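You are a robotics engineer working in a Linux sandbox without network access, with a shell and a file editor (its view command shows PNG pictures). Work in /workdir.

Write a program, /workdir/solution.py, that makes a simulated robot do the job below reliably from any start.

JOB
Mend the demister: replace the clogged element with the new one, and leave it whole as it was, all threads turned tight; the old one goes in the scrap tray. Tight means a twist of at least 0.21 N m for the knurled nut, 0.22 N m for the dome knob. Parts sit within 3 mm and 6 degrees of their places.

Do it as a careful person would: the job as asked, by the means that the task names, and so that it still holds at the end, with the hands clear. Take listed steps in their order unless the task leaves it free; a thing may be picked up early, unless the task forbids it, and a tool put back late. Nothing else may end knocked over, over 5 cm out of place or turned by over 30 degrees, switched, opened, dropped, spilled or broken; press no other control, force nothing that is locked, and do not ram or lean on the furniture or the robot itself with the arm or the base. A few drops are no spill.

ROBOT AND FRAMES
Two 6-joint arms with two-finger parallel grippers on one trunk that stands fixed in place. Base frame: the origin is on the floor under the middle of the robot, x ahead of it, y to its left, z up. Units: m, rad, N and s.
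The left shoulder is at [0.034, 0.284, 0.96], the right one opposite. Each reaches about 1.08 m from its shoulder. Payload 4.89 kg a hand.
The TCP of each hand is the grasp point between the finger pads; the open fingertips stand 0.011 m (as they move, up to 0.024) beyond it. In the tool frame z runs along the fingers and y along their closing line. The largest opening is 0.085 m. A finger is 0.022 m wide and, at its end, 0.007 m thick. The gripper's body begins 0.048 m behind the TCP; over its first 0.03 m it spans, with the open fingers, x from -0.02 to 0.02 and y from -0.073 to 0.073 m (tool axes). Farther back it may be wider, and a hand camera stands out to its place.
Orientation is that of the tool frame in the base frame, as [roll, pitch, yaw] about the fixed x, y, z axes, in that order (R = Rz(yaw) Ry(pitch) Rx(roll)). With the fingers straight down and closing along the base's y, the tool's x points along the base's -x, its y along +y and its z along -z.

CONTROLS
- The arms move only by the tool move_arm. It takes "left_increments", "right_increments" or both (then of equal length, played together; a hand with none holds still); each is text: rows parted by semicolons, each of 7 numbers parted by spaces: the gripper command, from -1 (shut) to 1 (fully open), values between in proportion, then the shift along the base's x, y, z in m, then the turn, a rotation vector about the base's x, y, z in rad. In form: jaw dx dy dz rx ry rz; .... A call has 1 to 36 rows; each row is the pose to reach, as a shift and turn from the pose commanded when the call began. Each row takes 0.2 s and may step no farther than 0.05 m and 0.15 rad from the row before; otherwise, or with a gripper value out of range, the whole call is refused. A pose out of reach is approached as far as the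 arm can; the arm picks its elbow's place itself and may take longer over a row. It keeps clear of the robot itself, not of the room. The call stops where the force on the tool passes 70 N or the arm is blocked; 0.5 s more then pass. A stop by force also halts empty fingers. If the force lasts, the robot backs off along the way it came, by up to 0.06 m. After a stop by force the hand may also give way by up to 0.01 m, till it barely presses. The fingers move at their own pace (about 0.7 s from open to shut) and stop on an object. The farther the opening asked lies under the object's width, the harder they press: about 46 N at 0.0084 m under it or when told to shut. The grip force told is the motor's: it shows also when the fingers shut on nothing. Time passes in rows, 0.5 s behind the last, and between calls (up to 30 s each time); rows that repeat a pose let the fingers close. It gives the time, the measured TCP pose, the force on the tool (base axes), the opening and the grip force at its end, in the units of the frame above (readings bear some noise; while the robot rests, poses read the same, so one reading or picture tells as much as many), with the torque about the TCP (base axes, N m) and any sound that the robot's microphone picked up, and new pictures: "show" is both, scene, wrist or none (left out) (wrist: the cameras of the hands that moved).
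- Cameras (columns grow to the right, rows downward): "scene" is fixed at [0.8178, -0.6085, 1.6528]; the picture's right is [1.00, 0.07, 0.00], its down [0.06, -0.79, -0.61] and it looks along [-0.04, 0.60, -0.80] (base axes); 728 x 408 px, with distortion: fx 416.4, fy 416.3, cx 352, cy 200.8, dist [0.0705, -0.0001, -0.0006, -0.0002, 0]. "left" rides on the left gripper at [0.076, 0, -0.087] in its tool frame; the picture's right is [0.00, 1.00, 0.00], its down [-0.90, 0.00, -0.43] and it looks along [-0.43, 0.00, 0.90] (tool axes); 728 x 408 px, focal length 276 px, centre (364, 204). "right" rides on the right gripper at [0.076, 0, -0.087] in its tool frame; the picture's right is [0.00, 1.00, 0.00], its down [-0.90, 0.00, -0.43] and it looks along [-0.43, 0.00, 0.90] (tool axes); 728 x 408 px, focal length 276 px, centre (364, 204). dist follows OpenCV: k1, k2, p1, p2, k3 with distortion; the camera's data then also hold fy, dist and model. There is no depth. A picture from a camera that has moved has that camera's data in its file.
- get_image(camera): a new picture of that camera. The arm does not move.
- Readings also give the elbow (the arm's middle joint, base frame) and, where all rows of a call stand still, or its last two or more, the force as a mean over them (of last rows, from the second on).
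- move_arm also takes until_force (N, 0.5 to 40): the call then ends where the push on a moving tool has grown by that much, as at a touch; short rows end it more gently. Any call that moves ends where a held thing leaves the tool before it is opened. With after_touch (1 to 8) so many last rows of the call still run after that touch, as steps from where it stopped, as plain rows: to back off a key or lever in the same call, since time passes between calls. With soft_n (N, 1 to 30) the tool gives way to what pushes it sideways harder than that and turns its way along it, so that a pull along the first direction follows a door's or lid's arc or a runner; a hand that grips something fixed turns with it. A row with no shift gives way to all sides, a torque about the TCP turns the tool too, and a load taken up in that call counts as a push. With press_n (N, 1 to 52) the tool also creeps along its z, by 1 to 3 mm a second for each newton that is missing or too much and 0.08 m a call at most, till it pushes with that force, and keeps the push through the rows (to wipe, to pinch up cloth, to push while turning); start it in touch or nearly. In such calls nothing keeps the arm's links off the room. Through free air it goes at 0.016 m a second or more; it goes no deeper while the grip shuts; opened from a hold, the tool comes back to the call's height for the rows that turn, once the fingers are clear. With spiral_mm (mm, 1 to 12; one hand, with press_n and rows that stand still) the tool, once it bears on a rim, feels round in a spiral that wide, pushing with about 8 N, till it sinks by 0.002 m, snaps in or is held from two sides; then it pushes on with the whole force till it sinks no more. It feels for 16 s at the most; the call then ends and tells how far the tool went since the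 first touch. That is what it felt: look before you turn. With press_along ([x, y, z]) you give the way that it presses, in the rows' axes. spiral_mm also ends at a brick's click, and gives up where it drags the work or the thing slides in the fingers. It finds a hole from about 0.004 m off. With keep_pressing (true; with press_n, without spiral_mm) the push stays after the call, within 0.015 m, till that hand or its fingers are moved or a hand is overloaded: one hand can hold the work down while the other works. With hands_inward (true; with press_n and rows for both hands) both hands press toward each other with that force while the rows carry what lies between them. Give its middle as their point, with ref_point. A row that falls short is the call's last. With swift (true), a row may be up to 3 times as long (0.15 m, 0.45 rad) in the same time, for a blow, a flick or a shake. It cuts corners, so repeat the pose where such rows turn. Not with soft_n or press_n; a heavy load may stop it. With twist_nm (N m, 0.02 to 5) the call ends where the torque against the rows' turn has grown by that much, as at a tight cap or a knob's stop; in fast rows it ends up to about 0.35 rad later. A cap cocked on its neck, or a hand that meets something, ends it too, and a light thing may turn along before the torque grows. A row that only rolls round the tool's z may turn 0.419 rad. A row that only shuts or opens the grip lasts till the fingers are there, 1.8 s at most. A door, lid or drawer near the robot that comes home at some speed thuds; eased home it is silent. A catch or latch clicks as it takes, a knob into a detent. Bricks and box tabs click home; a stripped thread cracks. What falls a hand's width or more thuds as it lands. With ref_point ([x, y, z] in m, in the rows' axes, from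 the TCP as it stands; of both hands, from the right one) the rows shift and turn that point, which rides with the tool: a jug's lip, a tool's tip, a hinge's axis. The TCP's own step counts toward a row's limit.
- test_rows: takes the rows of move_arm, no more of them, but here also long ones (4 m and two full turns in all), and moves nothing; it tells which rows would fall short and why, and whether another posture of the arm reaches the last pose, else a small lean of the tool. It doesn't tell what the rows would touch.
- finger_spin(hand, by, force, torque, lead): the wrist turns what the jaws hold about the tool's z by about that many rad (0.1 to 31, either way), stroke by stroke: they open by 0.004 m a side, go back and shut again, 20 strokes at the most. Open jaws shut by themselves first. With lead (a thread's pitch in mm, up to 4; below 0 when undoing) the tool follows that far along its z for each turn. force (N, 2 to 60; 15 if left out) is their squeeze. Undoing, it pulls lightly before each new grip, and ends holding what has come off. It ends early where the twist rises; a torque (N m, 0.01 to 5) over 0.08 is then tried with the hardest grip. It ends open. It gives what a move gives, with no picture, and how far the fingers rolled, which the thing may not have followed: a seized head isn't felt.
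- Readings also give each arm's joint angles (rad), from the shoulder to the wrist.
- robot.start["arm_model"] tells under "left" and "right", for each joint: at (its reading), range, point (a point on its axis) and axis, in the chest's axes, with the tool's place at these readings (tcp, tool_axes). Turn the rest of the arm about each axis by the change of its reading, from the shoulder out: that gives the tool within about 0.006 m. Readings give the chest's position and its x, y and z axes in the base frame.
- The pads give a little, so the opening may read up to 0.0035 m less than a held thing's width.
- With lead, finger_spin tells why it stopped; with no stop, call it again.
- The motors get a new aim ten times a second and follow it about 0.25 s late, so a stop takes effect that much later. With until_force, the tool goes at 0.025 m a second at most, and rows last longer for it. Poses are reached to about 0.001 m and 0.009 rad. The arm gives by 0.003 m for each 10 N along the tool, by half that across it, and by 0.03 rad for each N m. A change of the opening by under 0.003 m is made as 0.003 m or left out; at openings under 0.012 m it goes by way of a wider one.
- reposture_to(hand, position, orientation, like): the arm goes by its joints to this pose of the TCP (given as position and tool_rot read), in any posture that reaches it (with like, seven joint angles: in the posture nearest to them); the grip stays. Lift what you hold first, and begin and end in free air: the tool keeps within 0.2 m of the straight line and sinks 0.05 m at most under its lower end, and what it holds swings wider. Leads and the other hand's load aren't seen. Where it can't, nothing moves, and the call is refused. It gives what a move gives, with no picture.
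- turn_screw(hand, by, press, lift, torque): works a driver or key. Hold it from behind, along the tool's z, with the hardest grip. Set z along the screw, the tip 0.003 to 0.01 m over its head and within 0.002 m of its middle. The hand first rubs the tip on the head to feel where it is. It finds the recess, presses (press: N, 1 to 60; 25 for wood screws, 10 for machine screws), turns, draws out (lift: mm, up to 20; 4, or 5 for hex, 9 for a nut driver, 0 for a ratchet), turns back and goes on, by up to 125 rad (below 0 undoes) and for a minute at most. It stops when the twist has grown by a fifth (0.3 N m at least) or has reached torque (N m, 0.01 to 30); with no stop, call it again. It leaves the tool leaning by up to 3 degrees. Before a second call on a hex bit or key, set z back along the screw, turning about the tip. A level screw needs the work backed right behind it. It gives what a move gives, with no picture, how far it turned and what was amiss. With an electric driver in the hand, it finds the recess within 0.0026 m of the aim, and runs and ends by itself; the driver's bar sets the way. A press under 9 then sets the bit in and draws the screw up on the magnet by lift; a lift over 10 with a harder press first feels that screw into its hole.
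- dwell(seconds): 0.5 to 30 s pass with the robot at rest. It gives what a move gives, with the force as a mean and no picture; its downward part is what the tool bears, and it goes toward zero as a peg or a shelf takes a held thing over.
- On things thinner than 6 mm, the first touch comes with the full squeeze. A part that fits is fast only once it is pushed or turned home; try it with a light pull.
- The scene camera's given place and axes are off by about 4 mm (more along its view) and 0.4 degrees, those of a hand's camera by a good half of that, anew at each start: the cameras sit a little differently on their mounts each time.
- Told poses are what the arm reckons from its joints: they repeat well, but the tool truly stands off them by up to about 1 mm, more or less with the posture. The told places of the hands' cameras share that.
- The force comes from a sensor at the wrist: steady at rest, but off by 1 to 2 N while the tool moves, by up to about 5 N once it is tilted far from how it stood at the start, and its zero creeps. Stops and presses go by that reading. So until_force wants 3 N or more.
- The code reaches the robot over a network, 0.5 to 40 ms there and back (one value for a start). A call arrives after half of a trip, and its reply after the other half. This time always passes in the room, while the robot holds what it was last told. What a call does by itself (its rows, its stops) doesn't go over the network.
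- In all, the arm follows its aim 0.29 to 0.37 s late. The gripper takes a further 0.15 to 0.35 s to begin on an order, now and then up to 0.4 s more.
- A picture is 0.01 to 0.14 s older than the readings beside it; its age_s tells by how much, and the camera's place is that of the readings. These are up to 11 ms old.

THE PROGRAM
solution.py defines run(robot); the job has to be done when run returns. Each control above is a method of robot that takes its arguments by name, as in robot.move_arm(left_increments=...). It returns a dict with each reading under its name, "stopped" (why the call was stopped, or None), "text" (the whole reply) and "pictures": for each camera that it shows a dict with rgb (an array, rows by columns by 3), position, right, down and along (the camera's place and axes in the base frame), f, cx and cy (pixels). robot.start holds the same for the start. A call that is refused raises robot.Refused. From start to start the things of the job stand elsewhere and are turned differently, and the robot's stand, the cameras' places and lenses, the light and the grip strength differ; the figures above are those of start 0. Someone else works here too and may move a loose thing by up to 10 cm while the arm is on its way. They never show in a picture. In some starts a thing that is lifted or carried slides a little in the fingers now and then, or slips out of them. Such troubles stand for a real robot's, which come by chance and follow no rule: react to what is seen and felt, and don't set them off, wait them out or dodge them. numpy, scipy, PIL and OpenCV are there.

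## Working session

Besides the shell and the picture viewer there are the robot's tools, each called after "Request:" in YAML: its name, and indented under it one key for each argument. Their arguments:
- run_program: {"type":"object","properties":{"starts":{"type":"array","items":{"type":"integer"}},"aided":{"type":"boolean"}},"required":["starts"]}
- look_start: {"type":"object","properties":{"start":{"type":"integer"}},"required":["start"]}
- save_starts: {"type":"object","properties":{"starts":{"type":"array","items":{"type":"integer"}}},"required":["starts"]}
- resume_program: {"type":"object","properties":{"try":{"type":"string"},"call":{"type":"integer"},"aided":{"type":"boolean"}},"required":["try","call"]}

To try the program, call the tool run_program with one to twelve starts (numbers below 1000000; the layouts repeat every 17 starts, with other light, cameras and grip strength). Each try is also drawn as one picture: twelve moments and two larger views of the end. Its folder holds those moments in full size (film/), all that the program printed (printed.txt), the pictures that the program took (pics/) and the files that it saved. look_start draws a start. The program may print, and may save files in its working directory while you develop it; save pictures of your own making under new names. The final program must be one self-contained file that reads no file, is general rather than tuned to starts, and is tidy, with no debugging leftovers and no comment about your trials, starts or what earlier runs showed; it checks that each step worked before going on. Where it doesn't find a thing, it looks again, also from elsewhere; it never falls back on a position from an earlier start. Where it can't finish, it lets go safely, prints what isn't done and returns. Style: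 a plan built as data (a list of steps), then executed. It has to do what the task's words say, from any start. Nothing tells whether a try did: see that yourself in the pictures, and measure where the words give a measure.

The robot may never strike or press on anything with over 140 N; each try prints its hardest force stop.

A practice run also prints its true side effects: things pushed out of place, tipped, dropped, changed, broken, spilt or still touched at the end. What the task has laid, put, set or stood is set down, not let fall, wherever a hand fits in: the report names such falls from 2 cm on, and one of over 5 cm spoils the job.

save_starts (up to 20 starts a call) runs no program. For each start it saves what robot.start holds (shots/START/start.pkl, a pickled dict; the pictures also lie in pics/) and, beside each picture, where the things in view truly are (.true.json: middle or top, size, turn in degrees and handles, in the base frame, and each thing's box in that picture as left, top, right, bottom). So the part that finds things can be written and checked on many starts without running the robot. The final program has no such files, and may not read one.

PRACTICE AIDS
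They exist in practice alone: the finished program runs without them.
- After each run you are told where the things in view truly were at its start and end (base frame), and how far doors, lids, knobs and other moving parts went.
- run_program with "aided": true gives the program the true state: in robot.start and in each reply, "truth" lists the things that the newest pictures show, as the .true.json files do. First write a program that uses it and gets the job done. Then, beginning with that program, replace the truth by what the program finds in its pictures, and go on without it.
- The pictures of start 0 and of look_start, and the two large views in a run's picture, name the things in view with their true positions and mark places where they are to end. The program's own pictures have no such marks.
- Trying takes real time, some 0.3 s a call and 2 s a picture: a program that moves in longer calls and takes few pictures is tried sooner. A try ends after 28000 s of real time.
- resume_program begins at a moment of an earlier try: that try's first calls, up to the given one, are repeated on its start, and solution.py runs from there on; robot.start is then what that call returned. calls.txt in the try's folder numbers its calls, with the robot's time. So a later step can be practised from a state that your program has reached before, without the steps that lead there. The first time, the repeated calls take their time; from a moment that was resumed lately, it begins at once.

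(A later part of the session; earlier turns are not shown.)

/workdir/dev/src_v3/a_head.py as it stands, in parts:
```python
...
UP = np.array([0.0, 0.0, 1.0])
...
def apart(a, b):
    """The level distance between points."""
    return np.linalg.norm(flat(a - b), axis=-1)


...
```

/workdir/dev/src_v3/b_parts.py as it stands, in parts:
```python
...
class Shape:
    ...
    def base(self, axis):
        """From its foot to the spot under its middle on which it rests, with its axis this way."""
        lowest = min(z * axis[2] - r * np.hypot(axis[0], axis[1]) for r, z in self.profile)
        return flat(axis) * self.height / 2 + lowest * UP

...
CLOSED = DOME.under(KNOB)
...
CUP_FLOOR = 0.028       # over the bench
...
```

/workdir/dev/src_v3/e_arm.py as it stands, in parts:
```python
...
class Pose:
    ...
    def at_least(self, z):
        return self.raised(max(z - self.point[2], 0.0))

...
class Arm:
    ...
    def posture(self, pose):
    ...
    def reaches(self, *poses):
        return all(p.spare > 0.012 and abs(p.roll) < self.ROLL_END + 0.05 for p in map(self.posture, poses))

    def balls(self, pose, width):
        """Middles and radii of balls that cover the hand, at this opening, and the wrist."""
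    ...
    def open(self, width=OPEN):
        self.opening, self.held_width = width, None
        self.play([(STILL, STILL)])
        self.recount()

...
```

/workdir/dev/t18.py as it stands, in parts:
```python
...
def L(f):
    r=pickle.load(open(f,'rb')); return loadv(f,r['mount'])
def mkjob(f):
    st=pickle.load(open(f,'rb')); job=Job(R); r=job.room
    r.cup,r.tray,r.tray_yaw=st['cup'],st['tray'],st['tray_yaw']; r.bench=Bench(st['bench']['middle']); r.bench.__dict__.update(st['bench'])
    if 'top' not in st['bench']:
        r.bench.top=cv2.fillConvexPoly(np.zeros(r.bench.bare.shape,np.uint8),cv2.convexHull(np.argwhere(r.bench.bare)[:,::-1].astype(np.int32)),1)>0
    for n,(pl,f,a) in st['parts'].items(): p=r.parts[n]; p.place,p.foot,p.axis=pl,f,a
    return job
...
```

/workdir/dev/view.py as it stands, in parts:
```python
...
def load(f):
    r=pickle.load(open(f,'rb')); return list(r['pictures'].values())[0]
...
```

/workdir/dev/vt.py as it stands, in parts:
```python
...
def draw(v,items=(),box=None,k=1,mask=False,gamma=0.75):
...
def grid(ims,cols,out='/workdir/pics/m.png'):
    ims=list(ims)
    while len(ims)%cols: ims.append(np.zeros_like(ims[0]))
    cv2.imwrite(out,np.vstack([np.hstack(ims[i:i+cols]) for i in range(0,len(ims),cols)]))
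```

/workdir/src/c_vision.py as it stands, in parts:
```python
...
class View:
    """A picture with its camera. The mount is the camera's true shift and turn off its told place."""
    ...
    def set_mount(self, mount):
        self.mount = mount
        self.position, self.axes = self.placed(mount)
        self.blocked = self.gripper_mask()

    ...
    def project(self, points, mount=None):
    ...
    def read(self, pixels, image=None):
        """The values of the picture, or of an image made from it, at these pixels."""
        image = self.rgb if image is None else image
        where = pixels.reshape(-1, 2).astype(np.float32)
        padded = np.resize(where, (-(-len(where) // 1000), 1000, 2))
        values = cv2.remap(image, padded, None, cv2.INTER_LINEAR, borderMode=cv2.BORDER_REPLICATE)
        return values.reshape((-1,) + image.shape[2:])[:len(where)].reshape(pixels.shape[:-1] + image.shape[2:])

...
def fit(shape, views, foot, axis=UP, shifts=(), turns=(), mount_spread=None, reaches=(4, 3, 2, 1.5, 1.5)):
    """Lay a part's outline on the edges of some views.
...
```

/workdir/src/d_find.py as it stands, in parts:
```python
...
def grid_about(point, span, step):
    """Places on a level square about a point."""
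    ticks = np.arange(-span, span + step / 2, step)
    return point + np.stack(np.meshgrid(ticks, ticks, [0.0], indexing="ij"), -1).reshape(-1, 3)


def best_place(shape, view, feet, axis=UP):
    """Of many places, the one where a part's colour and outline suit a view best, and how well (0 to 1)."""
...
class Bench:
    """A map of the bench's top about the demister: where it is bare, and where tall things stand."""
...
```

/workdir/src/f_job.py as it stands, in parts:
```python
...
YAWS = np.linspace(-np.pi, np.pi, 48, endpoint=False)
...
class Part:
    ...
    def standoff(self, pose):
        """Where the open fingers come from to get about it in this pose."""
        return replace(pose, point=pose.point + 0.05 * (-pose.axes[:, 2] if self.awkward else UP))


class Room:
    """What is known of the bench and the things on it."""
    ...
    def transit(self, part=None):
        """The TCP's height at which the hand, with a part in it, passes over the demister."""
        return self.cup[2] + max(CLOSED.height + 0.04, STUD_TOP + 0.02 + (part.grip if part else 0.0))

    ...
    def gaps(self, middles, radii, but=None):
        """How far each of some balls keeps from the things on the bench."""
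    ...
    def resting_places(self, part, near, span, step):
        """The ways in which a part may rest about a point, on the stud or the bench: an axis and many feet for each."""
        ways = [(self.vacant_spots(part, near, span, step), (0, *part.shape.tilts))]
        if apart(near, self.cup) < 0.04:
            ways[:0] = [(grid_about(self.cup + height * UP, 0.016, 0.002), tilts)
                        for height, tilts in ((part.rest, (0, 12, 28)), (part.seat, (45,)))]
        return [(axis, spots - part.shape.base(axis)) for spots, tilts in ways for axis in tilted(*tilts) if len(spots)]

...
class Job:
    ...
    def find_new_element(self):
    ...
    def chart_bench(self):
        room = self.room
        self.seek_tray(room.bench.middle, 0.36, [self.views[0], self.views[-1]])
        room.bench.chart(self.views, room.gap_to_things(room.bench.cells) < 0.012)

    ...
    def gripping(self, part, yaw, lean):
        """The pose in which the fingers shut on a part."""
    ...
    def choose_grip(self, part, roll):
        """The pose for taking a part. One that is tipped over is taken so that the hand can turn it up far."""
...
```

```bash
cd /workdir; cat src/d_find.py; cat dev/vt.py dev/t18.py dev/exp2.py; ls runs | cut -c1-3 | uniq -c | tr '\n' ' '; cat runs/028_start186/pics/332_right.json
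```

```text
# ---------------------------------------------------------------- searching in pictures

def grid_about(point, span, step):
    """Places on a level square about a point."""
    ticks = np.arange(-span, span + step / 2, step)
    return point + np.stack(np.meshgrid(ticks, ticks, [0.0], indexing="ij"), -1).reshape(-1, 3)


def best_place(shape, view, feet, axis=UP):
    """Of many places, the one where a part's colour and outline suit a view best, and how well (0 to 1)."""
    if not len(feet):
        return None, 0.0
    inside = [(0.75 * shape.radius_at(z), z) for z in shape.height * np.array([0.15, 0.45, 0.7, 0.97])]
    colour = view.share(feet[:, None] + circles(inside, np.zeros(3), axis, 8), view.painted(shape.paint))
    feet = feet[colour > (0.45 if abs(axis[2]) > 0.7 else 0.2)]
    if not len(feet):
        return None, 0.0
    merit = np.zeros(len(feet))
    tiles = np.unique(np.round(feet[:, :2] / 0.05), axis=0, return_inverse=True)[1].ravel()
    for tile in range(tiles.max() + 1):
        mine = tiles == tile
        middle = feet[mine].mean(0)
        points, _, normals = outline(shape, middle, axis, view)
        pixels = view.project(feet[mine, None] + points - middle)
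        seen = view.shows(pixels)
        xx, xy, yy = np.moveaxis(view.read(pixels, view.grain), -1, 0)
        nx, ny = normals.T
        along = np.maximum((xx - yy) * (nx * nx - ny * ny) + 4 * xy * nx * ny, 0.0)
        merit[mine] = (along * seen).sum(1) / np.maximum(seen.sum(1), 0.7 * len(points))
    return feet[merit.argmax()], float(merit.max())


def find_tray(views, near, span):
    """The middle of the yellow tray on the bench, its turn, and how well that suits the views (0 to 1)."""
    border = np.array([p for t in np.linspace(-1, 1, 7)[1:-1] for p in ((t, -1, 0), (t, 1, 0), (-1, t, 0), (1, t, 0))])
    inner = np.vstack([border * (TRAY_HALF - 0.004), border[::3] * 0.03]) + TRAY_RIM * UP
    outer = border * (TRAY_HALF + 0.006)
    yellow = [cv2.GaussianBlur(view.painted("yellow"), (0, 0), 1.5) for view in views]

    def colour(points):
        """Whether any view shows yellow at these points, and whether any shows them at all."""
        pixels = [view.project(points) for view in views]
        seen = [view.shows(p) for view, p in zip(views, pixels)]
        return np.max([v.read(p, y) * s for v, p, y, s in zip(views, pixels, yellow, seen)], 0), np.any(seen, 0)

    places = grid_about(near, span, 0.004)
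    places = places[colour(places[:, None] + inner)[0].mean(1) > 0.25]
    best = near, 0.0, 0.0
    for yaw in np.arange(0, np.pi / 2, np.pi / 24) if len(places) else ():
        value, seen = colour(places[:, None] + inner @ turn(yaw * UP).T)
        merit = value.sum(1) / np.maximum(seen.sum(1), 0.5 * len(inner))
        around = places[:, None] + outer @ turn(yaw * UP).T
        spill = [np.minimum(*(v.read(p, y) * v.shows(p) for p in map(v.project, (around, around + TRAY_RIM * UP))))
                 for v, y in zip(views, yellow)]
        merit -= np.max(spill, 0).mean(1)
        if merit.max() > best[2]:
            best = places[merit > merit.max() - 0.01].mean(0), yaw, float(merit.max())
    return best


def shows_tray(view, middle, yaw):
    """Whether the yellow that a view shows about a place, however little, is that of the tray standing there."""
    box = np.array([(x, y, z) for x in (-TRAY_HALF, TRAY_HALF) for y in (-TRAY_HALF, TRAY_HALF) for z in (0, TRAY_RIM)])
    tray, around = (view.silhouette(middle + size * box @ turn(yaw * UP).T) & ~view.blocked for size in (1.0, 1.4))
    yellow = (view.painted("yellow") > 0) & around
    return (tray & yellow).sum() > 0.7 * (tray | yellow).sum()


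class Bench:
    """A map of the bench's top about the demister: where it is bare, and where tall things stand."""
    SPAN, STEP = 0.40, 0.005

    def __init__(self, middle):
        self.middle = middle
        count = int(round(2 * self.SPAN / self.STEP)) + 1
        self.cells = grid_about(middle, self.SPAN, self.STEP).reshape(count, count, 3)
        self.top = np.ones((count, count), bool)
        self.bare = np.zeros((count, count), bool)
        self.tall_gap = np.ones((count, count))
        self.tone = None

    def lookup(self, image, points):
        index = np.round((points[..., :2] - self.middle[:2] + self.SPAN) / self.STEP).astype(int)
        index = np.clip(index, 0, len(image) - 1)
        return image[index[..., 0], index[..., 1]]

    def distance_to(self, mask):
        return ndimage.distance_transform_edt(~mask) * self.STEP if mask.any() else np.ones(mask.shape)

    def tones(self, view):
        """Which cells show in a view, and their blueness, greenness and light, in units of the bench's spread."""
        pixels = view.project(self.cells)
        r, g, b = np.moveaxis(np.log(view.read(pixels, cv2.GaussianBlur(view.rgb, (0, 0), 1.5)) + 4.0), -1, 0)
        return view.shows(pixels, 4), np.stack([(b - r) / 0.06, (2 * g - r - b) / 0.09, (r + g + b) / 1.5], -1)

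    def bare_in(self, view):
        """Which cells show in a view, and which of them have the bench's colour."""
        seen, tones = self.tones(view)
        return seen, seen & (np.abs(tones - self.tone).max(-1) < 1.0)

    def chart(self, views, known):
        """Draw the map; the first view is from high up. `known` marks the cells under things kept track of."""
        seen, tones = self.tones(views[0])
        self.tone = np.median(tones[seen & ~known & (apart(self.cells, self.middle) < 0.15)], 0)
        self.tone = np.median(tones[self.bare_in(views[0])[1]], 0)
        bare = np.any([self.bare_in(view)[1] for view in views], 0)
        labels, _ = ndimage.label(ndimage.binary_opening(bare | known, iterations=2))
        self.bare = labels == self.lookup(labels, self.middle)
        hull = cv2.convexHull(np.argwhere(self.bare)[:, ::-1].astype(np.int32))
        self.top = cv2.fillConvexPoly(np.zeros(bare.shape, np.uint8), hull, 1) > 0
        self.tall_gap = self.distance_to(ndimage.binary_opening(self.top & ~self.bare, iterations=4))

    def looks_free(self, view, spot, radius):
        """Whether what a view shows of a round patch is bare."""
        seen, bare = self.bare_in(view)
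        return (seen & ~bare)[apart(self.cells, spot) < radius].mean() < 0.15
import sys,pickle,glob,json,os,time
import numpy as np, cv2
np.set_printoptions(precision=4,suppress=True,linewidth=200)
for f in sorted(glob.glob('/workdir/src/*.py')): exec(compile(open(f).read(),f,'exec'))
def loadv(f,mount=None):
    r=pickle.load(open(f,'rb')); name,p=list(r['pictures'].items())[0]
    hand=(r['p'],r['R'],r['w']) if name!='scene' and 'p' in r else None
    v=View(p,mount,hand); v.truth={t['name']:t for t in r.get('truth',[])}; return v
def draw(v,items=(),box=None,k=1,mask=False,gamma=0.75):
    l,t,r,b=box or (0,0,728,408)
    im=v.picture['rgb'][:,:,::-1].copy()
    im=(255*(im/255.)**gamma).astype(np.uint8)
    if mask: im[v.blocked,2]=np.clip(im[v.blocked,2].astype(int)+70,0,255)
    im=cv2.resize(im[t:b,l:r],None,fx=k,fy=k,interpolation=cv2.INTER_CUBIC)
    for shape,foot,axis in items:
        for p in (outline(shape,np.array(foot),np.array(axis),v)[1]+0.5-[l,t])*k: cv2.circle(im,(int(p[0]),int(p[1])),1 if k>2 else 0,(0,255,0),-1)
    return im
def grid(ims,cols,out='/workdir/pics/m.png'):
    ims=list(ims)
    while len(ims)%cols: ims.append(np.zeros_like(ims[0]))
    cv2.imwrite(out,np.vstack([np.hstack(ims[i:i+cols]) for i in range(0,len(ims),cols)]))
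exec(open('/workdir/dev/vt.py').read())
cases=pickle.load(open('dev/cases.pkl','rb'))
names=["dome knob", "dome", "knurled nut", "clamp plate", "clogged element", "new element"]
st0=pickle.load(open(sorted(glob.glob('shots/*/start.pkl'))[0],'rb'))
class R: start=st0
def L(f):
    r=pickle.load(open(f,'rb')); return loadv(f,r['mount'])
def mkjob(f):
    st=pickle.load(open(f,'rb')); job=Job(R); r=job.room
    r.cup,r.tray,r.tray_yaw=st['cup'],st['tray'],st['tray_yaw']; r.bench=Bench(st['bench']['middle']); r.bench.__dict__.update(st['bench'])
    if 'top' not in st['bench']:
        r.bench.top=cv2.fillConvexPoly(np.zeros(r.bench.bare.shape,np.uint8),cv2.convexHull(np.argwhere(r.bench.bare)[:,::-1].astype(np.int32)),1)>0
    for n,(pl,f,a) in st['parts'].items(): p=r.parts[n]; p.place,p.foot,p.axis=pl,f,a
    return job
if __name__=='__main__':
  sel=[int(a) for a in sys.argv[1:]]
  for i,c in enumerate(cases):
    if sel and i not in sel or len(c['views'])<7: continue
    t=c['truth']; job=mkjob(c['dir']+'/state%02d.pkl'%(4+names.index(c['name']))); part=job.room.parts[c['name']]
    part.foot=c['at']; log=[]; centre=np.array(t['centre'])
    def ov(p):
        for k,f in enumerate(c['views'][:3]): log.append('v%d'%k); yield L(f)
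    job.other_views=ov
    def cv(spot):
        log.append('off%.0f'%(1000*apart(spot,centre)))
        return [L(f) for f in c['views'][4:7]]
    job.close_views=cv
    t0=time.time()
    try:
        job.seek(part); res='tilt %.0f err %s %s'%(np.degrees(np.arccos(part.axis[2])),((part.foot+part.axis*part.shape.height/2-centre)*1000).round(1),part.place)
        try:
            p=job.choose_grip(part); l=righting_lean(part.axis@p.axes)
            if part.tipped: res+=' lean %.2f left %.2f gap %.3f'%(p.lean,abs(l-np.clip(l,*LEANS)),job.room.gaps(*job.arm.balls(p,part.opening),part).min())
        except Trouble as e: res+=' '+str(e)
    except Trouble as e: res='FAIL'
    print(i,c['name'],t['tilt'],' '.join(log),res,'%.1fs'%(time.time()-t0),flush=True)

# ======================= drop + topple experiment
_forced = set(); _done = set(); _rng = []; _busy = []
Part.tipped = property(lambda s: s.axis[2] < 0.98 or s.name in _forced)
def _random():
    if not _rng:
        c = _JOB[0].room.cup; _rng.append(np.random.default_rng(int(abs(c[0] * 1e7 + c[1] * 1e8))))
    return _rng[0]
_play = Arm.play
def _dropping(self, rows, **options):
    job = _JOB[0] if _JOB else None
    held = job and next((p for p in job.room.parts.values() if p.place == 'hand'), None)
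    if held and self.held_width and not options and not _busy and len(rows) >= 3 and _sys._getframe(1).f_code.co_name == 'follow' and not held.tipped and _random().random() < DROP_P:
        k = _random().integers(0, len(rows) - 1)
        rows = (rows + rows[-1:] * 3)[:k + 4]
        text = '; '.join(' '.join('%.5f' % v for v in (-1 if i < k else 2 * (self.held_width + 0.008) / 0.085 - 1, *s, *r)) for i, (s, r) in enumerate(rows))
        self.reading = self.robot.move_arm(right_increments=text)
        self.aim_point, self.aim_axes, self.held_width = self.point, self.axes, None
        _say('!!!! LET FALL', held.name, 'row', k, 'at', self.point)
        raise Setback('was let fall')
    return _play(self, rows, **options)
Arm.play = _dropping
def _toppling(put):
    def w(job, part):
        if part.name in _done or part.name not in TOPPLE: return put(job, part)
        _done.add(part.name); _busy.append(1)
        try:
            job.park(part)
            def grip(p):
                lo, hi = p.leans
                if p.axis[2] > 0.98: return job.roomiest([job.gripping(p, y, l) for y in YAWS for l in (lo, hi)], p)
                toward = np.arctan2(p.axis[1], p.axis[0])
                return job.roomiest([job.gripping(p, toward + np.pi, lo), job.gripping(p, toward, hi)], p)
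            job.choose_grip = grip
            for k in range(TOPPLE[part.name]):
                _forced.add(part.name); _say('!!!! TOPPLING', part.name, k)
                job.take(part)
                lean = part.leans[int(job.arm.pose.lean < 0)]
                def holding(p, spot, yaw):
                    pose = Pose(spot, yaw, lean)
                    return replace(pose, point=spot - pose.axes @ job.hold[0] - p.shape.base(pose.axes @ job.hold[1]))
                job.holding = holding
                spot = next(s for s in job.room.parking_spots(part, job.arm.shoulder) if job.has_room(part, s))
                pose = job.resting(part, spot)
                job.travel(pose.raised(0.025), part)
                job.arm.feel(pose.raised(-0.012))
                job.arm.open(part.opening); job.arm.move(job.arm.pose.raised(0.05))
                _forced.clear()
                part.place, part.foot = 'lost', spot
                if k + 1 < TOPPLE[part.name]: job.seek(part)
        except Setback: raise
        except Trouble as t:
            _say('!!!! topple trouble', t); part.place = 'lost'
        finally:
            _forced.clear(); _busy.clear(); job.__dict__.pop('choose_grip', None); job.__dict__.pop('holding', None)
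        raise Setback('was toppled')
    return w
PLAN = [(s[0], s[1], s[2], _toppling(s[3])) if len(s) == 4 else s for s in PLAN]
      1 002       1 003       1 004       1 005      12 006       1 007       1 008       1 009       1 010       1 011       4 012       1 013       1 014      12 015      12 016      12 017       8 018      12 019      12 020       1 021       1 022       1 023      12 024      12 025      12 026      12 027      12 028 {"position": [0.7418, -0.0773, 0.8994], "right": [-0.7088, -0.7054, 0.0008], "down": [-0.6359, 0.6393, 0.4323], "along": [-0.3055, 0.3059, -0.9017], "f": 275.8, "cx": 364.0, "cy": 204.0, "age_s": 0.024}
```

```bash
cd /workdir; cat > dev/t30.py <<'E'
exec(open('/workdir/dev/vt.py').read())
st0=pickle.load(open(sorted(glob.glob('shots/*/start.pkl'))[0],'rb'))
class R: start=st0
CAMR=np.column_stack([[0,1,0],[-0.9026,0,-0.4305],[-0.4305,0,0.9026]])
def P(run,n,mount=None,w=0.085):
    f='runs/%s/pics/%03d_right'%(run,n); j=json.load(open(f+'.json')); j['rgb']=cv2.imread(f+'.png')[:,:,::-1].copy()
    A=np.column_stack([j[k] for k in ('right','down','along')]); Rt=A@CAMR.T
    return View(j,mount,(np.array(j['position'])-Rt@[0.076,0,-0.087],Rt,w))
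def job186():
    run='028_start186'; job=Job(R); room=job.room
    v0=P(run,4); reach=grid_about(np.array([0.78,-0.04,0.768]),0.08,0.002)
    foot,m=best_place(CLOSED,v0,reach); cup=fit(CLOSED,[v0],foot,shifts=np.diag([0.01,0.01,0.004])).foot
    views=[P(run,n) for n in (7,9,12,16,19)]
    found=fit(CLOSED,views,cup,shifts=np.eye(3)*0.01,mount_spread=[0.003]*3+[0.005]*3,reaches=(24,20,16,14,12,10,8,6,4,3,2,2,1.5,1.5))
    room.cup,job.mount=found.foot,found.mount; v0.set_mount(found.mount); job.views=[v0]+views
    room.bench=Bench(room.cup-CUP_FLOOR*UP)
    for p in room.parts.values(): p.foot,p.axis=room.cup+p.seat*UP,UP
    job.find_new_element(); job.chart_bench()
    for n,pic in (('dome knob',274),('dome',274)):
        p=room.parts[n]; v=P(run,pic,job.mount,0.045); f,m=best_place(p.shape,v,grid_about(room.bench.middle,0.25,0.002)); p.foot,p.place=fit(p.shape,[v],f,shifts=np.eye(3)[:2]*0.003).foot,'bench'
    room.parts['new element'].foot=room.cup; room.parts['clogged element'].foot=room.tray+0.004*UP
    return job
if __name__=='__main__':
    job=job186(); room=job.room; print(room.cup,job.mount,{n:p.foot for n,p in room.parts.items()})
    pickle.dump(dict(cup=room.cup,tray=room.tray,tray_yaw=room.tray_yaw,mount=job.mount,parts={n:(p.place,p.foot,p.axis) for n,p in room.parts.items()},bench=room.bench.__dict__),open('runs/028_start186/state12.pkl','wb'))
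    part=room.parts['knurled nut']; part.place='lost'; ims=[]
    for ns in ((274,276,278),(298,300,302),(323,325,327)):
        views=[P('028_start186',n,job.mount,0.045) for n in ns]
        spot=np.array([0.688,-0.023,0.74])
        guesses=[(*max((best_place(part.shape,view,feet,axis) for view in views),key=lambda p:p[1]),axis) for axis,feet in room.resting_places(part,spot,0.02,0.002)]
        for foot,merit,axis in guesses:
            if abs(axis[2])>0.9:
                f=fit(part.shape,views,foot,axis,shifts=np.diag([0.003,0.003,0.001]),turns=np.diag([0.03,0.03,0.2]),reaches=(6,4,3,2,1.5,1.5))
                print(ns,'%.2f'%merit,foot,axis,'->',f.foot,f.axis,'%.2f %d %.1f'%(f.support,f.count,f.evidence))
                for v in views:
                    c=v.project(f.foot).astype(int); ims.append(draw(v,[(part.shape,f.foot,f.axis)],(c[0]-25,c[1]-25,c[0]+25,c[1]+25),5))
    grid(ims,6)
E
python dev/t30.py
```

```text
[ 0.7984 -0.0506  0.7682] [-0.0001  0.0009  0.0022  0.0006 -0.0024  0.0008] {'dome knob': array([ 0.6604, -0.0061,  0.7402]), 'dome': array([0.709 , 0.0846, 0.7402]), 'knurled nut': array([ 0.7984, -0.0506,  0.8262]), 'clamp plate': array([ 0.7984, -0.0506,  0.8122]), 'clogged element': array([ 0.9984, -0.2866,  0.7442]), 'new element': array([ 0.7984, -0.0506,  0.7682])}
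(274, 276, 278) 0.91 [ 0.69   -0.023   0.7402] [0. 0. 1.] -> [ 0.6891 -0.0231  0.7365] [-0.0081  0.0039  1.    ] 0.85 247 73.1
(274, 276, 278) 0.83 [ 0.69   -0.023   0.7548] [ 0.  0. -1.] -> [ 0.689  -0.0232  0.7539] [ 0.0001  0.0111 -0.9999] 0.77 343 74.3
(298, 300, 302) 0.91 [ 0.688  -0.023   0.7402] [0. 0. 1.] -> [ 0.6891 -0.023   0.7363] [-0.0063  0.0037  1.    ] 0.84 246 70.7
(298, 300, 302) 0.84 [ 0.69   -0.023   0.7548] [ 0.  0. -1.] -> [ 0.6891 -0.0231  0.7535] [-0.004   0.0149 -0.9999] 0.79 343 81.3
(323, 325, 327) 0.90 [ 0.688  -0.023   0.7402] [0. 0. 1.] -> [ 0.6892 -0.023   0.7368] [-0.0088  0.0001  1.    ] 0.86 248 77.6
(323, 325, 327) 0.82 [ 0.688  -0.023   0.7548] [ 0.  0. -1.] -> [ 0.6891 -0.0232  0.7542] [-0.0017  0.0092 -1.    ] 0.78 343 80.3
```

View /workdir/pics/m.png

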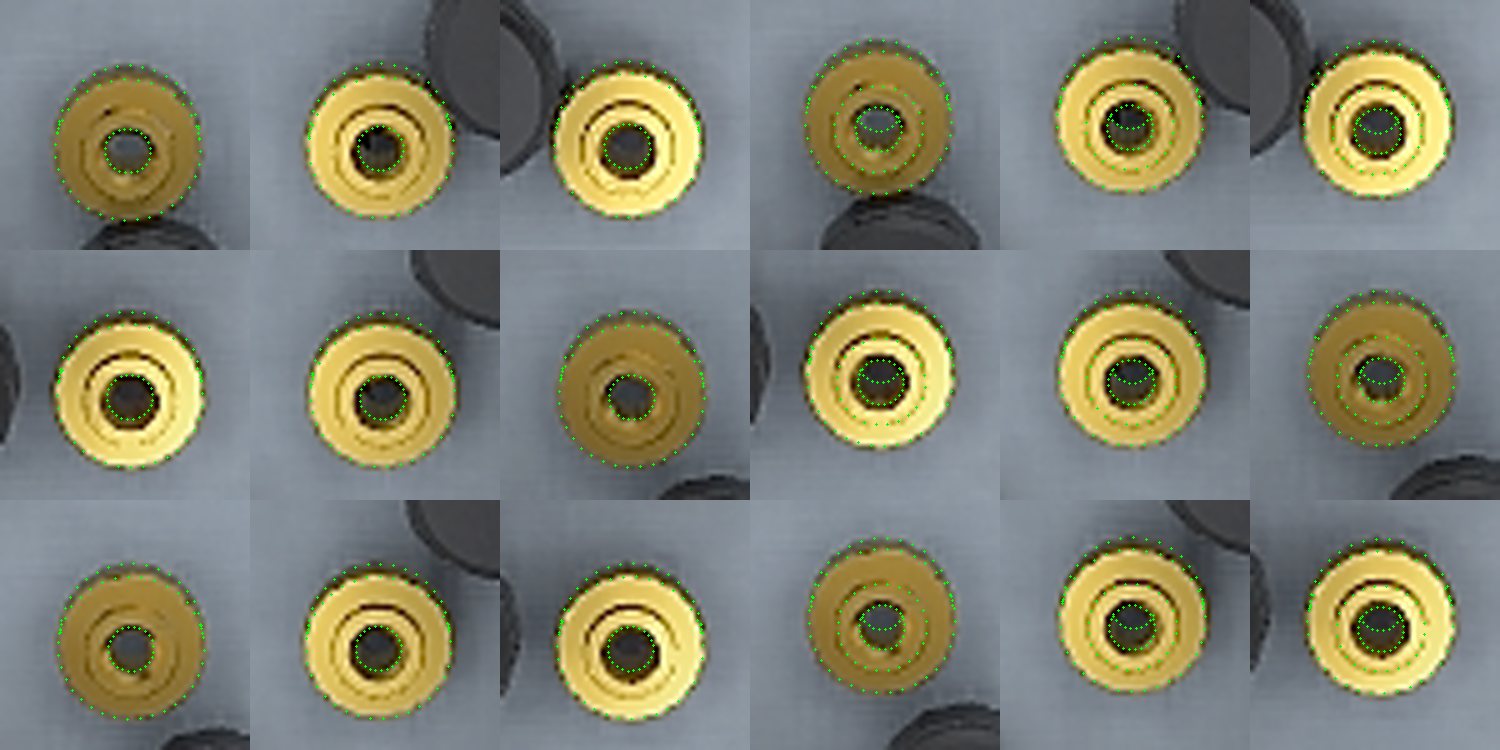

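```bash
cd /workdir; cat > dev/t31.py <<'E'
import pickle,glob,re,os,numpy as np
out=[]
for d in sorted(glob.glob('runs/*')):
    if not os.path.exists(d+'/log.txt'): continue
    step=None; grp=[]
    for l in open(d+'/log.txt'):
        m=re.match(r'==== STEP (\d+) (.*) call',l)
        if m: step=int(m.group(1)); title=m.group(2)
        m=re.match(r'#(\d+) PIC right (\S*)',l)
        if m and 'close_views' in m.group(2):
            grp.append(int(m.group(1)))
            if len(grp)==3:
                out.append(dict(dir=d,step=step,title=title if step is not None else None,views=grp)); grp=[]
print(len(out))
n=0
for c in out:
    r=pickle.load(open('%s/v%03d.pkl'%(c['dir'],c['views'][-1]),'rb')); c['truth']=r.get('truth'); n+=bool(c['truth'])
print(n); pickle.dump(out,open('dev/inspects.pkl','wb'))
import collections
print(collections.Counter((c['dir'][5:8],bool(c['truth'])) for c in out))
print(collections.Counter((c['title'],bool(c['truth'])) for c in out))
print([t for t in [c for c in out if c['truth']][0]['truth'] if 'nut' in t['name']])
E
python dev/t31.py
```

```text
203
200
Counter({('018', True): 120, ('020', True): 62, ('026', True): 12, ('023', True): 3, ('019', False): 2, ('021', True): 2, ('020', False): 1, ('022', True): 1})
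Counter({('lift the clamp plate off', True): 57, ('unscrew the dome knob', True): 41, ('unscrew the knurled nut', True): 25, ('lift the dome off', True): 18, ('screw the dome knob tight', True): 18, ('put the clogged element in the scrap tray', True): 12, ('fit the new element', True): 10, ('fit the clamp plate', True): 8, ('fit the dome', True): 6, ('screw the knurled nut tight', True): 5, ('fit the dome', False): 2, ('put the clogged element in the scrap tray', False): 1})
[]
```

```bash
cd /workdir; python - <<'E'
import pickle
out=pickle.load(open('dev/inspects.pkl','rb'))
for c in [c for c in out if c['title']=='unscrew the knurled nut'][:2]:
    print(c['dir'],c['step'],c['views'])
    for t in c['truth']: print('  ',{k:v for k,v in t.items() if k!='box'})
E
ls runs/018_*/state*.pkl | head -20
```

```text
runs/018_start104 7 [315, 317, 319]
   {'name': 'element', 'centre': [0.755, -0.217, 0.762], 'size': [0.052, 0.052, 0.044], 'yaw': 129.0, 'tilt': 0, 'foot_top_z': [0.74, 0.784]}
   {'name': 'clamp plate', 'centre': [0.764, -0.085, 0.819], 'size': [0.05, 0.05, 0.014], 'yaw': -41.0, 'tilt': 0, 'foot_top_z': [0.812, 0.826]}
   {'name': 'filter dome', 'centre': [0.665, 0.041, 0.79], 'size': [0.084, 0.084, 0.1], 'yaw': -8.0, 'tilt': 0, 'foot_top_z': [0.74, 0.84]}
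   {'name': 'knurled nut', 'centre': [0.795, -0.289, 0.755], 'size': [0.029, 0.029, 0.015], 'yaw': -7.0, 'tilt': 90, 'foot_top_z': [0.738, 0.771]}
   {'name': 'dome knob', 'centre': [0.624, -0.074, 0.75], 'size': [0.036, 0.036, 0.021], 'yaw': 116.0, 'tilt': 0, 'foot_top_z': [0.74, 0.761]}
   {'name': 'clogged element', 'centre': [0.764, -0.085, 0.79], 'size': [0.052, 0.052, 0.044], 'yaw': -41.0, 'tilt': 0, 'foot_top_z': [0.768, 0.812]}
   {'name': 'scrap tray', 'top': [0.955, -0.124, 0.744], 'size': [0.116, 0.116], 'yaw': -59.0}
   {'name': 'scrap tray', 'centre': [0.955, -0.124, 0.755], 'size': [0.13, 0.13, 0.03], 'yaw': -59.0, 'tilt': 0, 'foot_top_z': [0.74, 0.77]}
   {'name': 'fire hose cabinet right door', 'centre': [0.533, 0.526, 1.1], 'handles': [[0.388, 0.613, 1.0]], 'moves': 'turns', 'axis': [0.0, 0.0, 1.0], 'pivot': [0.667, 0.38, 0.0], 'now': 0.0, 'shut_open': [0.0, 100.0]}
   {'name': 'ampoule box', 'centre': [1.152, -0.46, 0.749], 'size': [0.095, 0.052, 0.018], 'yaw': 41.0, 'tilt': 0, 'foot_top_z': [0.74, 0.758]}
runs/018_start104 7 [328, 330, 332]
   {'name': 'element', 'centre': [0.755, -0.218, 0.762], 'size': [0.052, 0.052, 0.044], 'yaw': 129.0, 'tilt': 0, 'foot_top_z': [0.74, 0.784]}
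   {'name': 'clamp plate', 'centre': [0.764, -0.085, 0.819], 'size': [0.05, 0.05, 0.014], 'yaw': -41.0, 'tilt': 0, 'foot_top_z': [0.812, 0.826]}
   {'name': 'filter dome', 'centre': [0.665, 0.041, 0.79], 'size': [0.084, 0.084, 0.1], 'yaw': -8.0, 'tilt': 0, 'foot_top_z': [0.74, 0.84]}
   {'name': 'knurled nut', 'centre': [0.795, -0.289, 0.755], 'size': [0.029, 0.029, 0.015], 'yaw': -7.0, 'tilt': 90, 'foot_top_z': [0.738, 0.771]}
   {'name': 'dome knob', 'centre': [0.624, -0.074, 0.75], 'size': [0.036, 0.036, 0.021], 'yaw': 116.0, 'tilt': 0, 'foot_top_z': [0.74, 0.761]}
   {'name': 'clogged element', 'centre': [0.764, -0.085, 0.79], 'size': [0.052, 0.052, 0.044], 'yaw': -41.0, 'tilt': 0, 'foot_top_z': [0.768, 0.812]}
   {'name': 'scrap tray', 'top': [0.955, -0.124, 0.744], 'size': [0.116, 0.116], 'yaw': -59.0}
   {'name': 'scrap tray', 'centre': [0.955, -0.124, 0.755], 'size': [0.13, 0.13, 0.03], 'yaw': -59.0, 'tilt': 0, 'foot_top_z': [0.74, 0.77]}
   {'name': 'fire hose cabinet right door', 'centre': [0.533, 0.526, 1.1], 'handles': [[0.388, 0.613, 1.0]], 'moves': 'turns', 'axis': [0.0, 0.0, 1.0], 'pivot': [0.667, 0.38, 0.0], 'now': 0.0, 'shut_open': [0.0, 100.0]}
   {'name': 'ampoule box', 'centre': [1.152, -0.46, 0.749], 'size': [0.095, 0.052, 0.018], 'yaw': 41.0, 'tilt': 0, 'foot_top_z': [0.74, 0.758]}
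runs/018_start102/state00.pkl
runs/018_start102/state01.pkl
runs/018_start102/state02.pkl
runs/018_start102/state03.pkl
runs/018_start102/state04.pkl
runs/018_start102/state05.pkl
runs/018_start104/state00.pkl
runs/018_start104/state01.pkl
runs/018_start104/state02.pkl
runs/018_start104/state03.pkl
runs/018_start104/state04.pkl
runs/018_start104/state05.pkl
runs/018_start104/state06.pkl
runs/018_start104/state07.pkl
runs/018_start104/state08.pkl
runs/018_start106/state00.pkl
runs/018_start106/state01.pkl
runs/018_start106/state02.pkl
runs/018_start106/state03.pkl
runs/018_start106/state04.pkl
```

```bash
cd /workdir; cat > dev/t32.py <<'E'
import sys
exec(open('/workdir/dev/t18.py').read().split("if __name__")[0])
ins=pickle.load(open('dev/inspects.pkl','rb'))
TN={'dome':'filter dome','new element':'element'}
def partname(t):
    for n in ('dome knob','knurled nut','clamp plate','clogged element','new element','dome'):
        if n in t: return n
def case(c):
    name=partname(c['title']); t=[t for t in c['truth'] if t['name']==TN.get(name,name) and 'centre' in t]
    if not t: return None
    t=t[0]; job=mkjob('%s/state%02d.pkl'%(c['dir'],c['step'])); part=job.room.parts[name]; part.place='lost'
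    views=[L('%s/v%03d.pkl'%(c['dir'],n)) for n in c['views']]
    mid=np.mean([v.hand[0] for v in views],0)
    if apart(mid,np.array(t['centre']))>0.15: return None
    return job,part,views,t
if __name__=='__main__':
    k=int(sys.argv[1]); res=[]
    for i,c in list(enumerate(ins))[k::2]:
        if not c['truth']: continue
        x=case(c)
        if not x: continue
        job,part,views,t=x; spot=np.array(t['centre'])
        guesses=[(*max((best_place(part.shape,view,feet,axis) for view in views),key=lambda p:p[1]),axis) for axis,feet in job.room.resting_places(part,spot,0.02,0.002)]
        least=max([0.4]+[0.7*m for _,m,_ in guesses])
        fits=[(foot,axis,merit,fit(part.shape,views,foot,axis,shifts=np.diag([0.003,0.003,0.001]),turns=np.diag([0.03,0.03,0.2]),reaches=(6,4,3,2,1.5,1.5))) for foot,merit,axis in guesses if merit>least]
        res.append((i,part.name,t,job.room.cup,[(f0,a0,m,f.foot,f.axis,f.support,f.count) for f0,a0,m,f in fits]))
    pickle.dump(res,open('dev/fits%d.pkl'%k,'wb'))
E
export OMP_NUM_THREADS=1; time (python dev/t32.py 0 & python dev/t32.py 1; wait)
cat > dev/t33.py <<'E'
exec(open('/workdir/dev/vt.py').read())
res=sorted(pickle.load(open('dev/fits0.pkl','rb'))+pickle.load(open('dev/fits1.pkl','rb')),key=lambda r:(r[1],r[2]['tilt']))
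parts=Room().parts
for i,name,t,cup,fits in res:
    sh=parts[name].shape
    rows=[]
    for f0,a0,m,f,a,s,n in fits:
        dz=((f+sh.base(a))-(f0+sh.base(a0)))[2]*1000
        rows.append(((s-0.55)*n,np.degrees(np.arccos(np.clip(a[2],-1,1))),s,dz))
    good=[r for r in rows if abs(r[1]-t['tilt'])<12]; bad=[r for r in rows if abs(r[1]-t['tilt'])>=12]
    f=lambda r:'ev %5.0f tilt %3.0f s %.2f dz %5.1f'%max(r) if r else '-'
    if name in sys.argv[1:] or not good or bad and max(bad)[0]>0.5*max(good)[0]: print(i,name,t['tilt'],'z%.3f'%t['foot_top_z'][0],'| good',f(good),'| bad',f(bad))
print(len(res))
E
python dev/t33.py "knurled nut"
```

```text
143 clamp plate 0 z0.740 | good ev   129 tilt   2 s 0.90 dz   0.7 | bad ev    96 tilt 180 s 0.89 dz  -1.3
165 clamp plate 0 z0.740 | good ev   142 tilt   1 s 0.94 dz   1.1 | bad ev    90 tilt 179 s 0.85 dz  -1.6
136 clogged element 180 z0.740 | good - | bad ev   248 tilt   0 s 0.93 dz  -0.6
52 knurled nut 0 z0.740 | good ev   104 tilt   0 s 0.96 dz  -0.0 | bad ev    41 tilt 179 s 0.67 dz   2.1
88 knurled nut 0 z0.740 | good ev    98 tilt   0 s 0.94 dz  -0.0 | bad ev    39 tilt 180 s 0.66 dz   1.7
142 knurled nut 0 z0.740 | good ev    93 tilt   0 s 0.93 dz   0.2 | bad ev    29 tilt 179 s 0.63 dz   2.2
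198 knurled nut 0 z0.740 | good ev   100 tilt   0 s 0.95 dz  -0.3 | bad ev    34 tilt 180 s 0.65 dz   1.8
23 knurled nut 0 z0.740 | good ev    99 tilt   0 s 0.94 dz   0.4 | bad ev    36 tilt 180 s 0.66 dz   2.5
45 knurled nut 0 z0.740 | good ev   104 tilt   0 s 0.96 dz   0.1 | bad ev    55 tilt 180 s 0.71 dz   2.0
63 knurled nut 0 z0.740 | good ev    96 tilt   0 s 0.94 dz  -0.4 | bad ev    42 tilt 179 s 0.67 dz   1.0
87 knurled nut 0 z0.740 | good ev    98 tilt   0 s 0.94 dz  -0.0 | bad ev    46 tilt 180 s 0.68 dz   1.7
127 knurled nut 0 z0.740 | good ev    94 tilt   0 s 0.94 dz  -0.1 | bad ev    31 tilt 179 s 0.64 dz   1.8
187 knurled nut 0 z0.740 | good ev    89 tilt   0 s 0.92 dz  -0.5 | bad ev    26 tilt 179 s 0.63 dz   1.4
195 knurled nut 0 z0.740 | good ev    99 tilt   0 s 0.95 dz  -1.0 | bad ev    56 tilt 180 s 0.72 dz   1.1
197 knurled nut 0 z0.740 | good ev    97 tilt   0 s 0.94 dz   0.4 | bad ev    31 tilt 180 s 0.64 dz   2.8
18 knurled nut 90 z0.738 | good ev    88 tilt  90 s 0.91 dz   0.5 | bad ev    -3 tilt 178 s 0.54 dz  -0.3
20 knurled nut 90 z0.738 | good ev    82 tilt  90 s 0.88 dz   0.5 | bad ev    -4 tilt   0 s 0.53 dz   0.6
22 knurled nut 90 z0.738 | good ev    90 tilt  90 s 0.91 dz   0.8 | bad ev    11 tilt 178 s 0.58 dz  -1.0
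42 knurled nut 90 z0.736 | good ev   103 tilt  90 s 0.89 dz  -0.1 | bad ev   -10 tilt   0 s 0.51 dz  -0.1
44 knurled nut 90 z0.739 | good ev    79 tilt  90 s 0.83 dz  -0.2 | bad ev    -7 tilt   0 s 0.52 dz   0.3
62 knurled nut 90 z0.736 | good ev    95 tilt  90 s 0.92 dz  -0.3 | bad ev    -2 tilt   0 s 0.54 dz   0.8
84 knurled nut 90 z0.739 | good ev    93 tilt  90 s 0.89 dz   0.5 | bad ev    -7 tilt 179 s 0.53 dz  -0.1
86 knurled nut 90 z0.739 | good ev    80 tilt  90 s 0.84 dz   0.2 | bad ev   -10 tilt   0 s 0.51 dz   0.0
194 knurled nut 90 z0.734 | good ev   119 tilt  90 s 0.95 dz  -0.3 | bad ev     1 tilt   1 s 0.55 dz  -0.3
17 knurled nut 90 z0.738 | good ev    91 tilt  90 s 0.89 dz   0.5 | bad ev   -12 tilt 178 s 0.51 dz  -0.9
19 knurled nut 90 z0.738 | good ev    81 tilt  90 s 0.88 dz   0.5 | bad ev   -10 tilt 179 s 0.52 dz   0.9
21 knurled nut 90 z0.738 | good ev    89 tilt  90 s 0.91 dz   0.2 | bad ev   -14 tilt   0 s 0.50 dz   0.9
119 knurled nut 90 z0.738 | good ev    80 tilt  90 s 0.85 dz   0.4 | bad ev   -17 tilt   0 s 0.48 dz   0.4
118 knurled nut 180 z0.740 | good ev    96 tilt 179 s 0.83 dz  -0.5 | bad ev    76 tilt   1 s 0.85 dz  -2.8
192 knurled nut 180 z0.740 | good ev    69 tilt 180 s 0.75 dz  -1.0 | bad ev    63 tilt   1 s 0.80 dz  -3.4
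43 knurled nut 180 z0.740 | good ev    82 tilt 179 s 0.79 dz  -0.8 | bad ev    72 tilt   0 s 0.84 dz  -3.4
193 knurled nut 180 z0.740 | good ev    78 tilt 179 s 0.78 dz  -1.2 | bad ev    77 tilt   0 s 0.86 dz  -3.6
70 new element 180 z0.740 | good - | bad ev   217 tilt   0 s 0.88 dz  -1.4
182
real	3m46.849s
user	6m14.105s
sys	0m1.234s
```

```bash
cd /workdir; cmp solution.py dev/final_candidate_2.py && echo same; cat > dev/t34.py <<'E'
exec(open('/workdir/dev/vt.py').read())
res=sorted(pickle.load(open('dev/fits0.pkl','rb'))+pickle.load(open('dev/fits1.pkl','rb')),key=lambda r:(r[1],r[2]['tilt']))
parts=Room().parts
for scale in (1e9,3,2):
  worst=[]
  for i,name,t,cup,fits in res:
    sh=parts[name].shape; rows=[]; tt=t['tilt']
    if 'element' in name and tt>170: tt=0
    for f0,a0,m,f,a,s,n in fits:
        dz=((f+sh.base(a))-(f0+sh.base(a0)))[2]*1000
        rows.append(((s-0.55)*n/(1+(dz/scale)**2),np.degrees(np.arccos(np.clip(a[2],-1,1))),s,dz))
    good=[r for r in rows if abs(r[1]-tt)<12]; bad=[r for r in rows if abs(r[1]-tt)>=12]
    if good and bad: worst.append((round(max(bad)[0]/max(good)[0],2),i,name,tt,round(max(good)[3],1)))
    if scale==2 and good and abs(max(good)[3])>1.5: print('big dz',i,name,tt,t['foot_top_z'],np.round(max(good),2))
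    if not good: print('no good',i,name,tt)
  print(scale,sorted(worst)[::-1][:7])
E
python dev/t34.py
```

```text
same
1000000000.0 [(np.float64(0.99), 193, 'knurled nut', 180, np.float64(-1.2)), (np.float64(0.91), 192, 'knurled nut', 180, np.float64(-1.0)), (np.float64(0.87), 43, 'knurled nut', 180, np.float64(-0.8)), (np.float64(0.8), 118, 'knurled nut', 180, np.float64(-0.5)), (np.float64(0.75), 143, 'clamp plate', 0, np.float64(0.7)), (np.float64(0.63), 165, 'clamp plate', 0, np.float64(1.1)), (np.float64(0.57), 195, 'knurled nut', 0, np.float64(-1.0))]
3 [(np.float64(0.67), 143, 'clamp plate', 0, np.float64(0.7)), (np.float64(0.56), 195, 'knurled nut', 0, np.float64(-1.0)), (np.float64(0.56), 165, 'clamp plate', 0, np.float64(1.1)), (np.float64(0.46), 193, 'knurled nut', 180, np.float64(-1.2)), (np.float64(0.44), 118, 'knurled nut', 180, np.float64(-0.5)), (np.float64(0.43), 192, 'knurled nut', 180, np.float64(-1.0)), (np.float64(0.41), 63, 'knurled nut', 0, np.float64(-0.4))]
big dz 168 clogged element 0 [0.744, 0.788] [69.95  0.46  0.95  3.24]
big dz 180 clogged element 0 [0.744, 0.788] [66.11  0.2   0.96  3.37]
big dz 167 clogged element 0 [0.744, 0.788] [83.24  0.33  0.94  2.71]
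big dz 132 clogged element 5 [0.743, 0.793] [69.54  4.7   0.87  2.81]
big dz 156 dome 3 [0.771, 0.877] [70.44  3.3   0.8   3.65]
big dz 60 dome 90 [0.733, 0.831] [233.66  90.61   0.92  -1.54]
big dz 196 new element 0 [0.74, 0.784] [137.57   0.48   0.91  -1.68]
2 [(np.float64(0.6), 143, 'clamp plate', 0, np.float64(0.7)), (np.float64(0.56), 195, 'knurled nut', 0, np.float64(-1.0)), (np.float64(0.5), 165, 'clamp plate', 0, np.float64(1.1)), (np.float64(0.37), 63, 'knurled nut', 0, np.float64(-0.4)), (np.float64(0.31), 193, 'knurled nut', 180, np.float64(-1.2)), (np.float64(0.29), 118, 'knurled nut', 180, np.float64(-0.5)), (np.float64(0.28), 192, 'knurled nut', 180, np.float64(-1.0))]
```

```bash
cd /workdir; cp -r src dev/src_v4; cat > dev/t35.py <<'E'
exec(open('/workdir/dev/t18.py').read().split("if __name__")[0])
job=mkjob('runs/028_start186/state12.pkl'); room=job.room; arm=job.arm
part=room.parts['knurled nut']; part.place='bench'; part.axis=-UP; part.foot=np.array([0.689,-0.0232,0.7548]); part.awkward=True
p=job.choose_grip(part,0); print('chosen',p, np.sort(room.gaps(*arm.balls(p,part.opening),part))[:4])
for lean in np.linspace(*part.leans,8):
    rows=[]
    for yaw in YAWS:
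        q=job.gripping(part,yaw,lean)
        if arm.reaches(q,part.standoff(q).at_least(room.transit())) and arm.posture(q).forearm[2]>0.825:
            g=room.gaps(*arm.balls(q,part.opening),part); rows.append((round(g.min()*1000,1),round(yaw,2),int(g.argmin()),round(1e3*np.sum(np.maximum(0.03-g,0)**2),2)))
    print('%.2f'%lean,[tuple(map(float,r)) for r in sorted(rows)[::-1][:4]])
E
python dev/t35.py
```

```text
chosen Pose(point=array([ 0.6808, -0.0232,  0.7692]), yaw=np.float64(0.0), lean=np.float64(0.66)) [0.0008 0.0009 0.0212 0.0224]
-0.87 [(3.2, 2.75, 13.0, 2.86), (1.7, 2.88, 11.0, 2.26), (-1.0, 3.01, 11.0, 2.14), (-2.7, -3.14, 11.0, 2.32)]
-0.65 [(5.3, 2.88, 11.0, 2.28), (2.9, 3.01, 11.0, 1.96), (2.8, -0.79, 9.0, 3.11), (0.9, -3.14, 10.0, 1.9)]
-0.43 [(11.3, -0.65, 10.0, 1.18), (8.5, -0.79, 10.0, 1.32), (8.2, -0.52, 2.0, 1.38), (5.5, -0.92, 10.0, 1.77)]
-0.21 [(13.1, -0.52, 6.0, 1.02), (11.0, -0.65, 10.0, 0.9), (10.4, -0.39, 6.0, 1.35), (8.2, -0.79, 10.0, 1.01)]
0.00 [(10.8, 2.49, 6.0, 1.61), (10.5, -0.65, 9.0, 1.51), (7.9, 2.36, 6.0, 1.44), (7.9, -0.79, 10.0, 1.46)]
0.22 [(10.4, 2.49, 5.0, 1.27), (8.2, 2.36, 6.0, 1.14), (5.2, 2.23, 6.0, 1.4), (4.7, -0.92, 10.0, 2.34)]
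0.44 [(8.5, 2.36, 6.0, 1.8), (5.5, 2.23, 6.0, 1.85), (4.8, -0.26, 9.0, 2.35), (4.0, -0.13, 6.0, 2.07)]
0.66 [(5.2, -0.26, 7.0, 2.28), (2.7, -0.13, 7.0, 1.96), (0.8, 0.0, 7.0, 1.91), (0.5, -0.39, 9.0, 2.81)]
```

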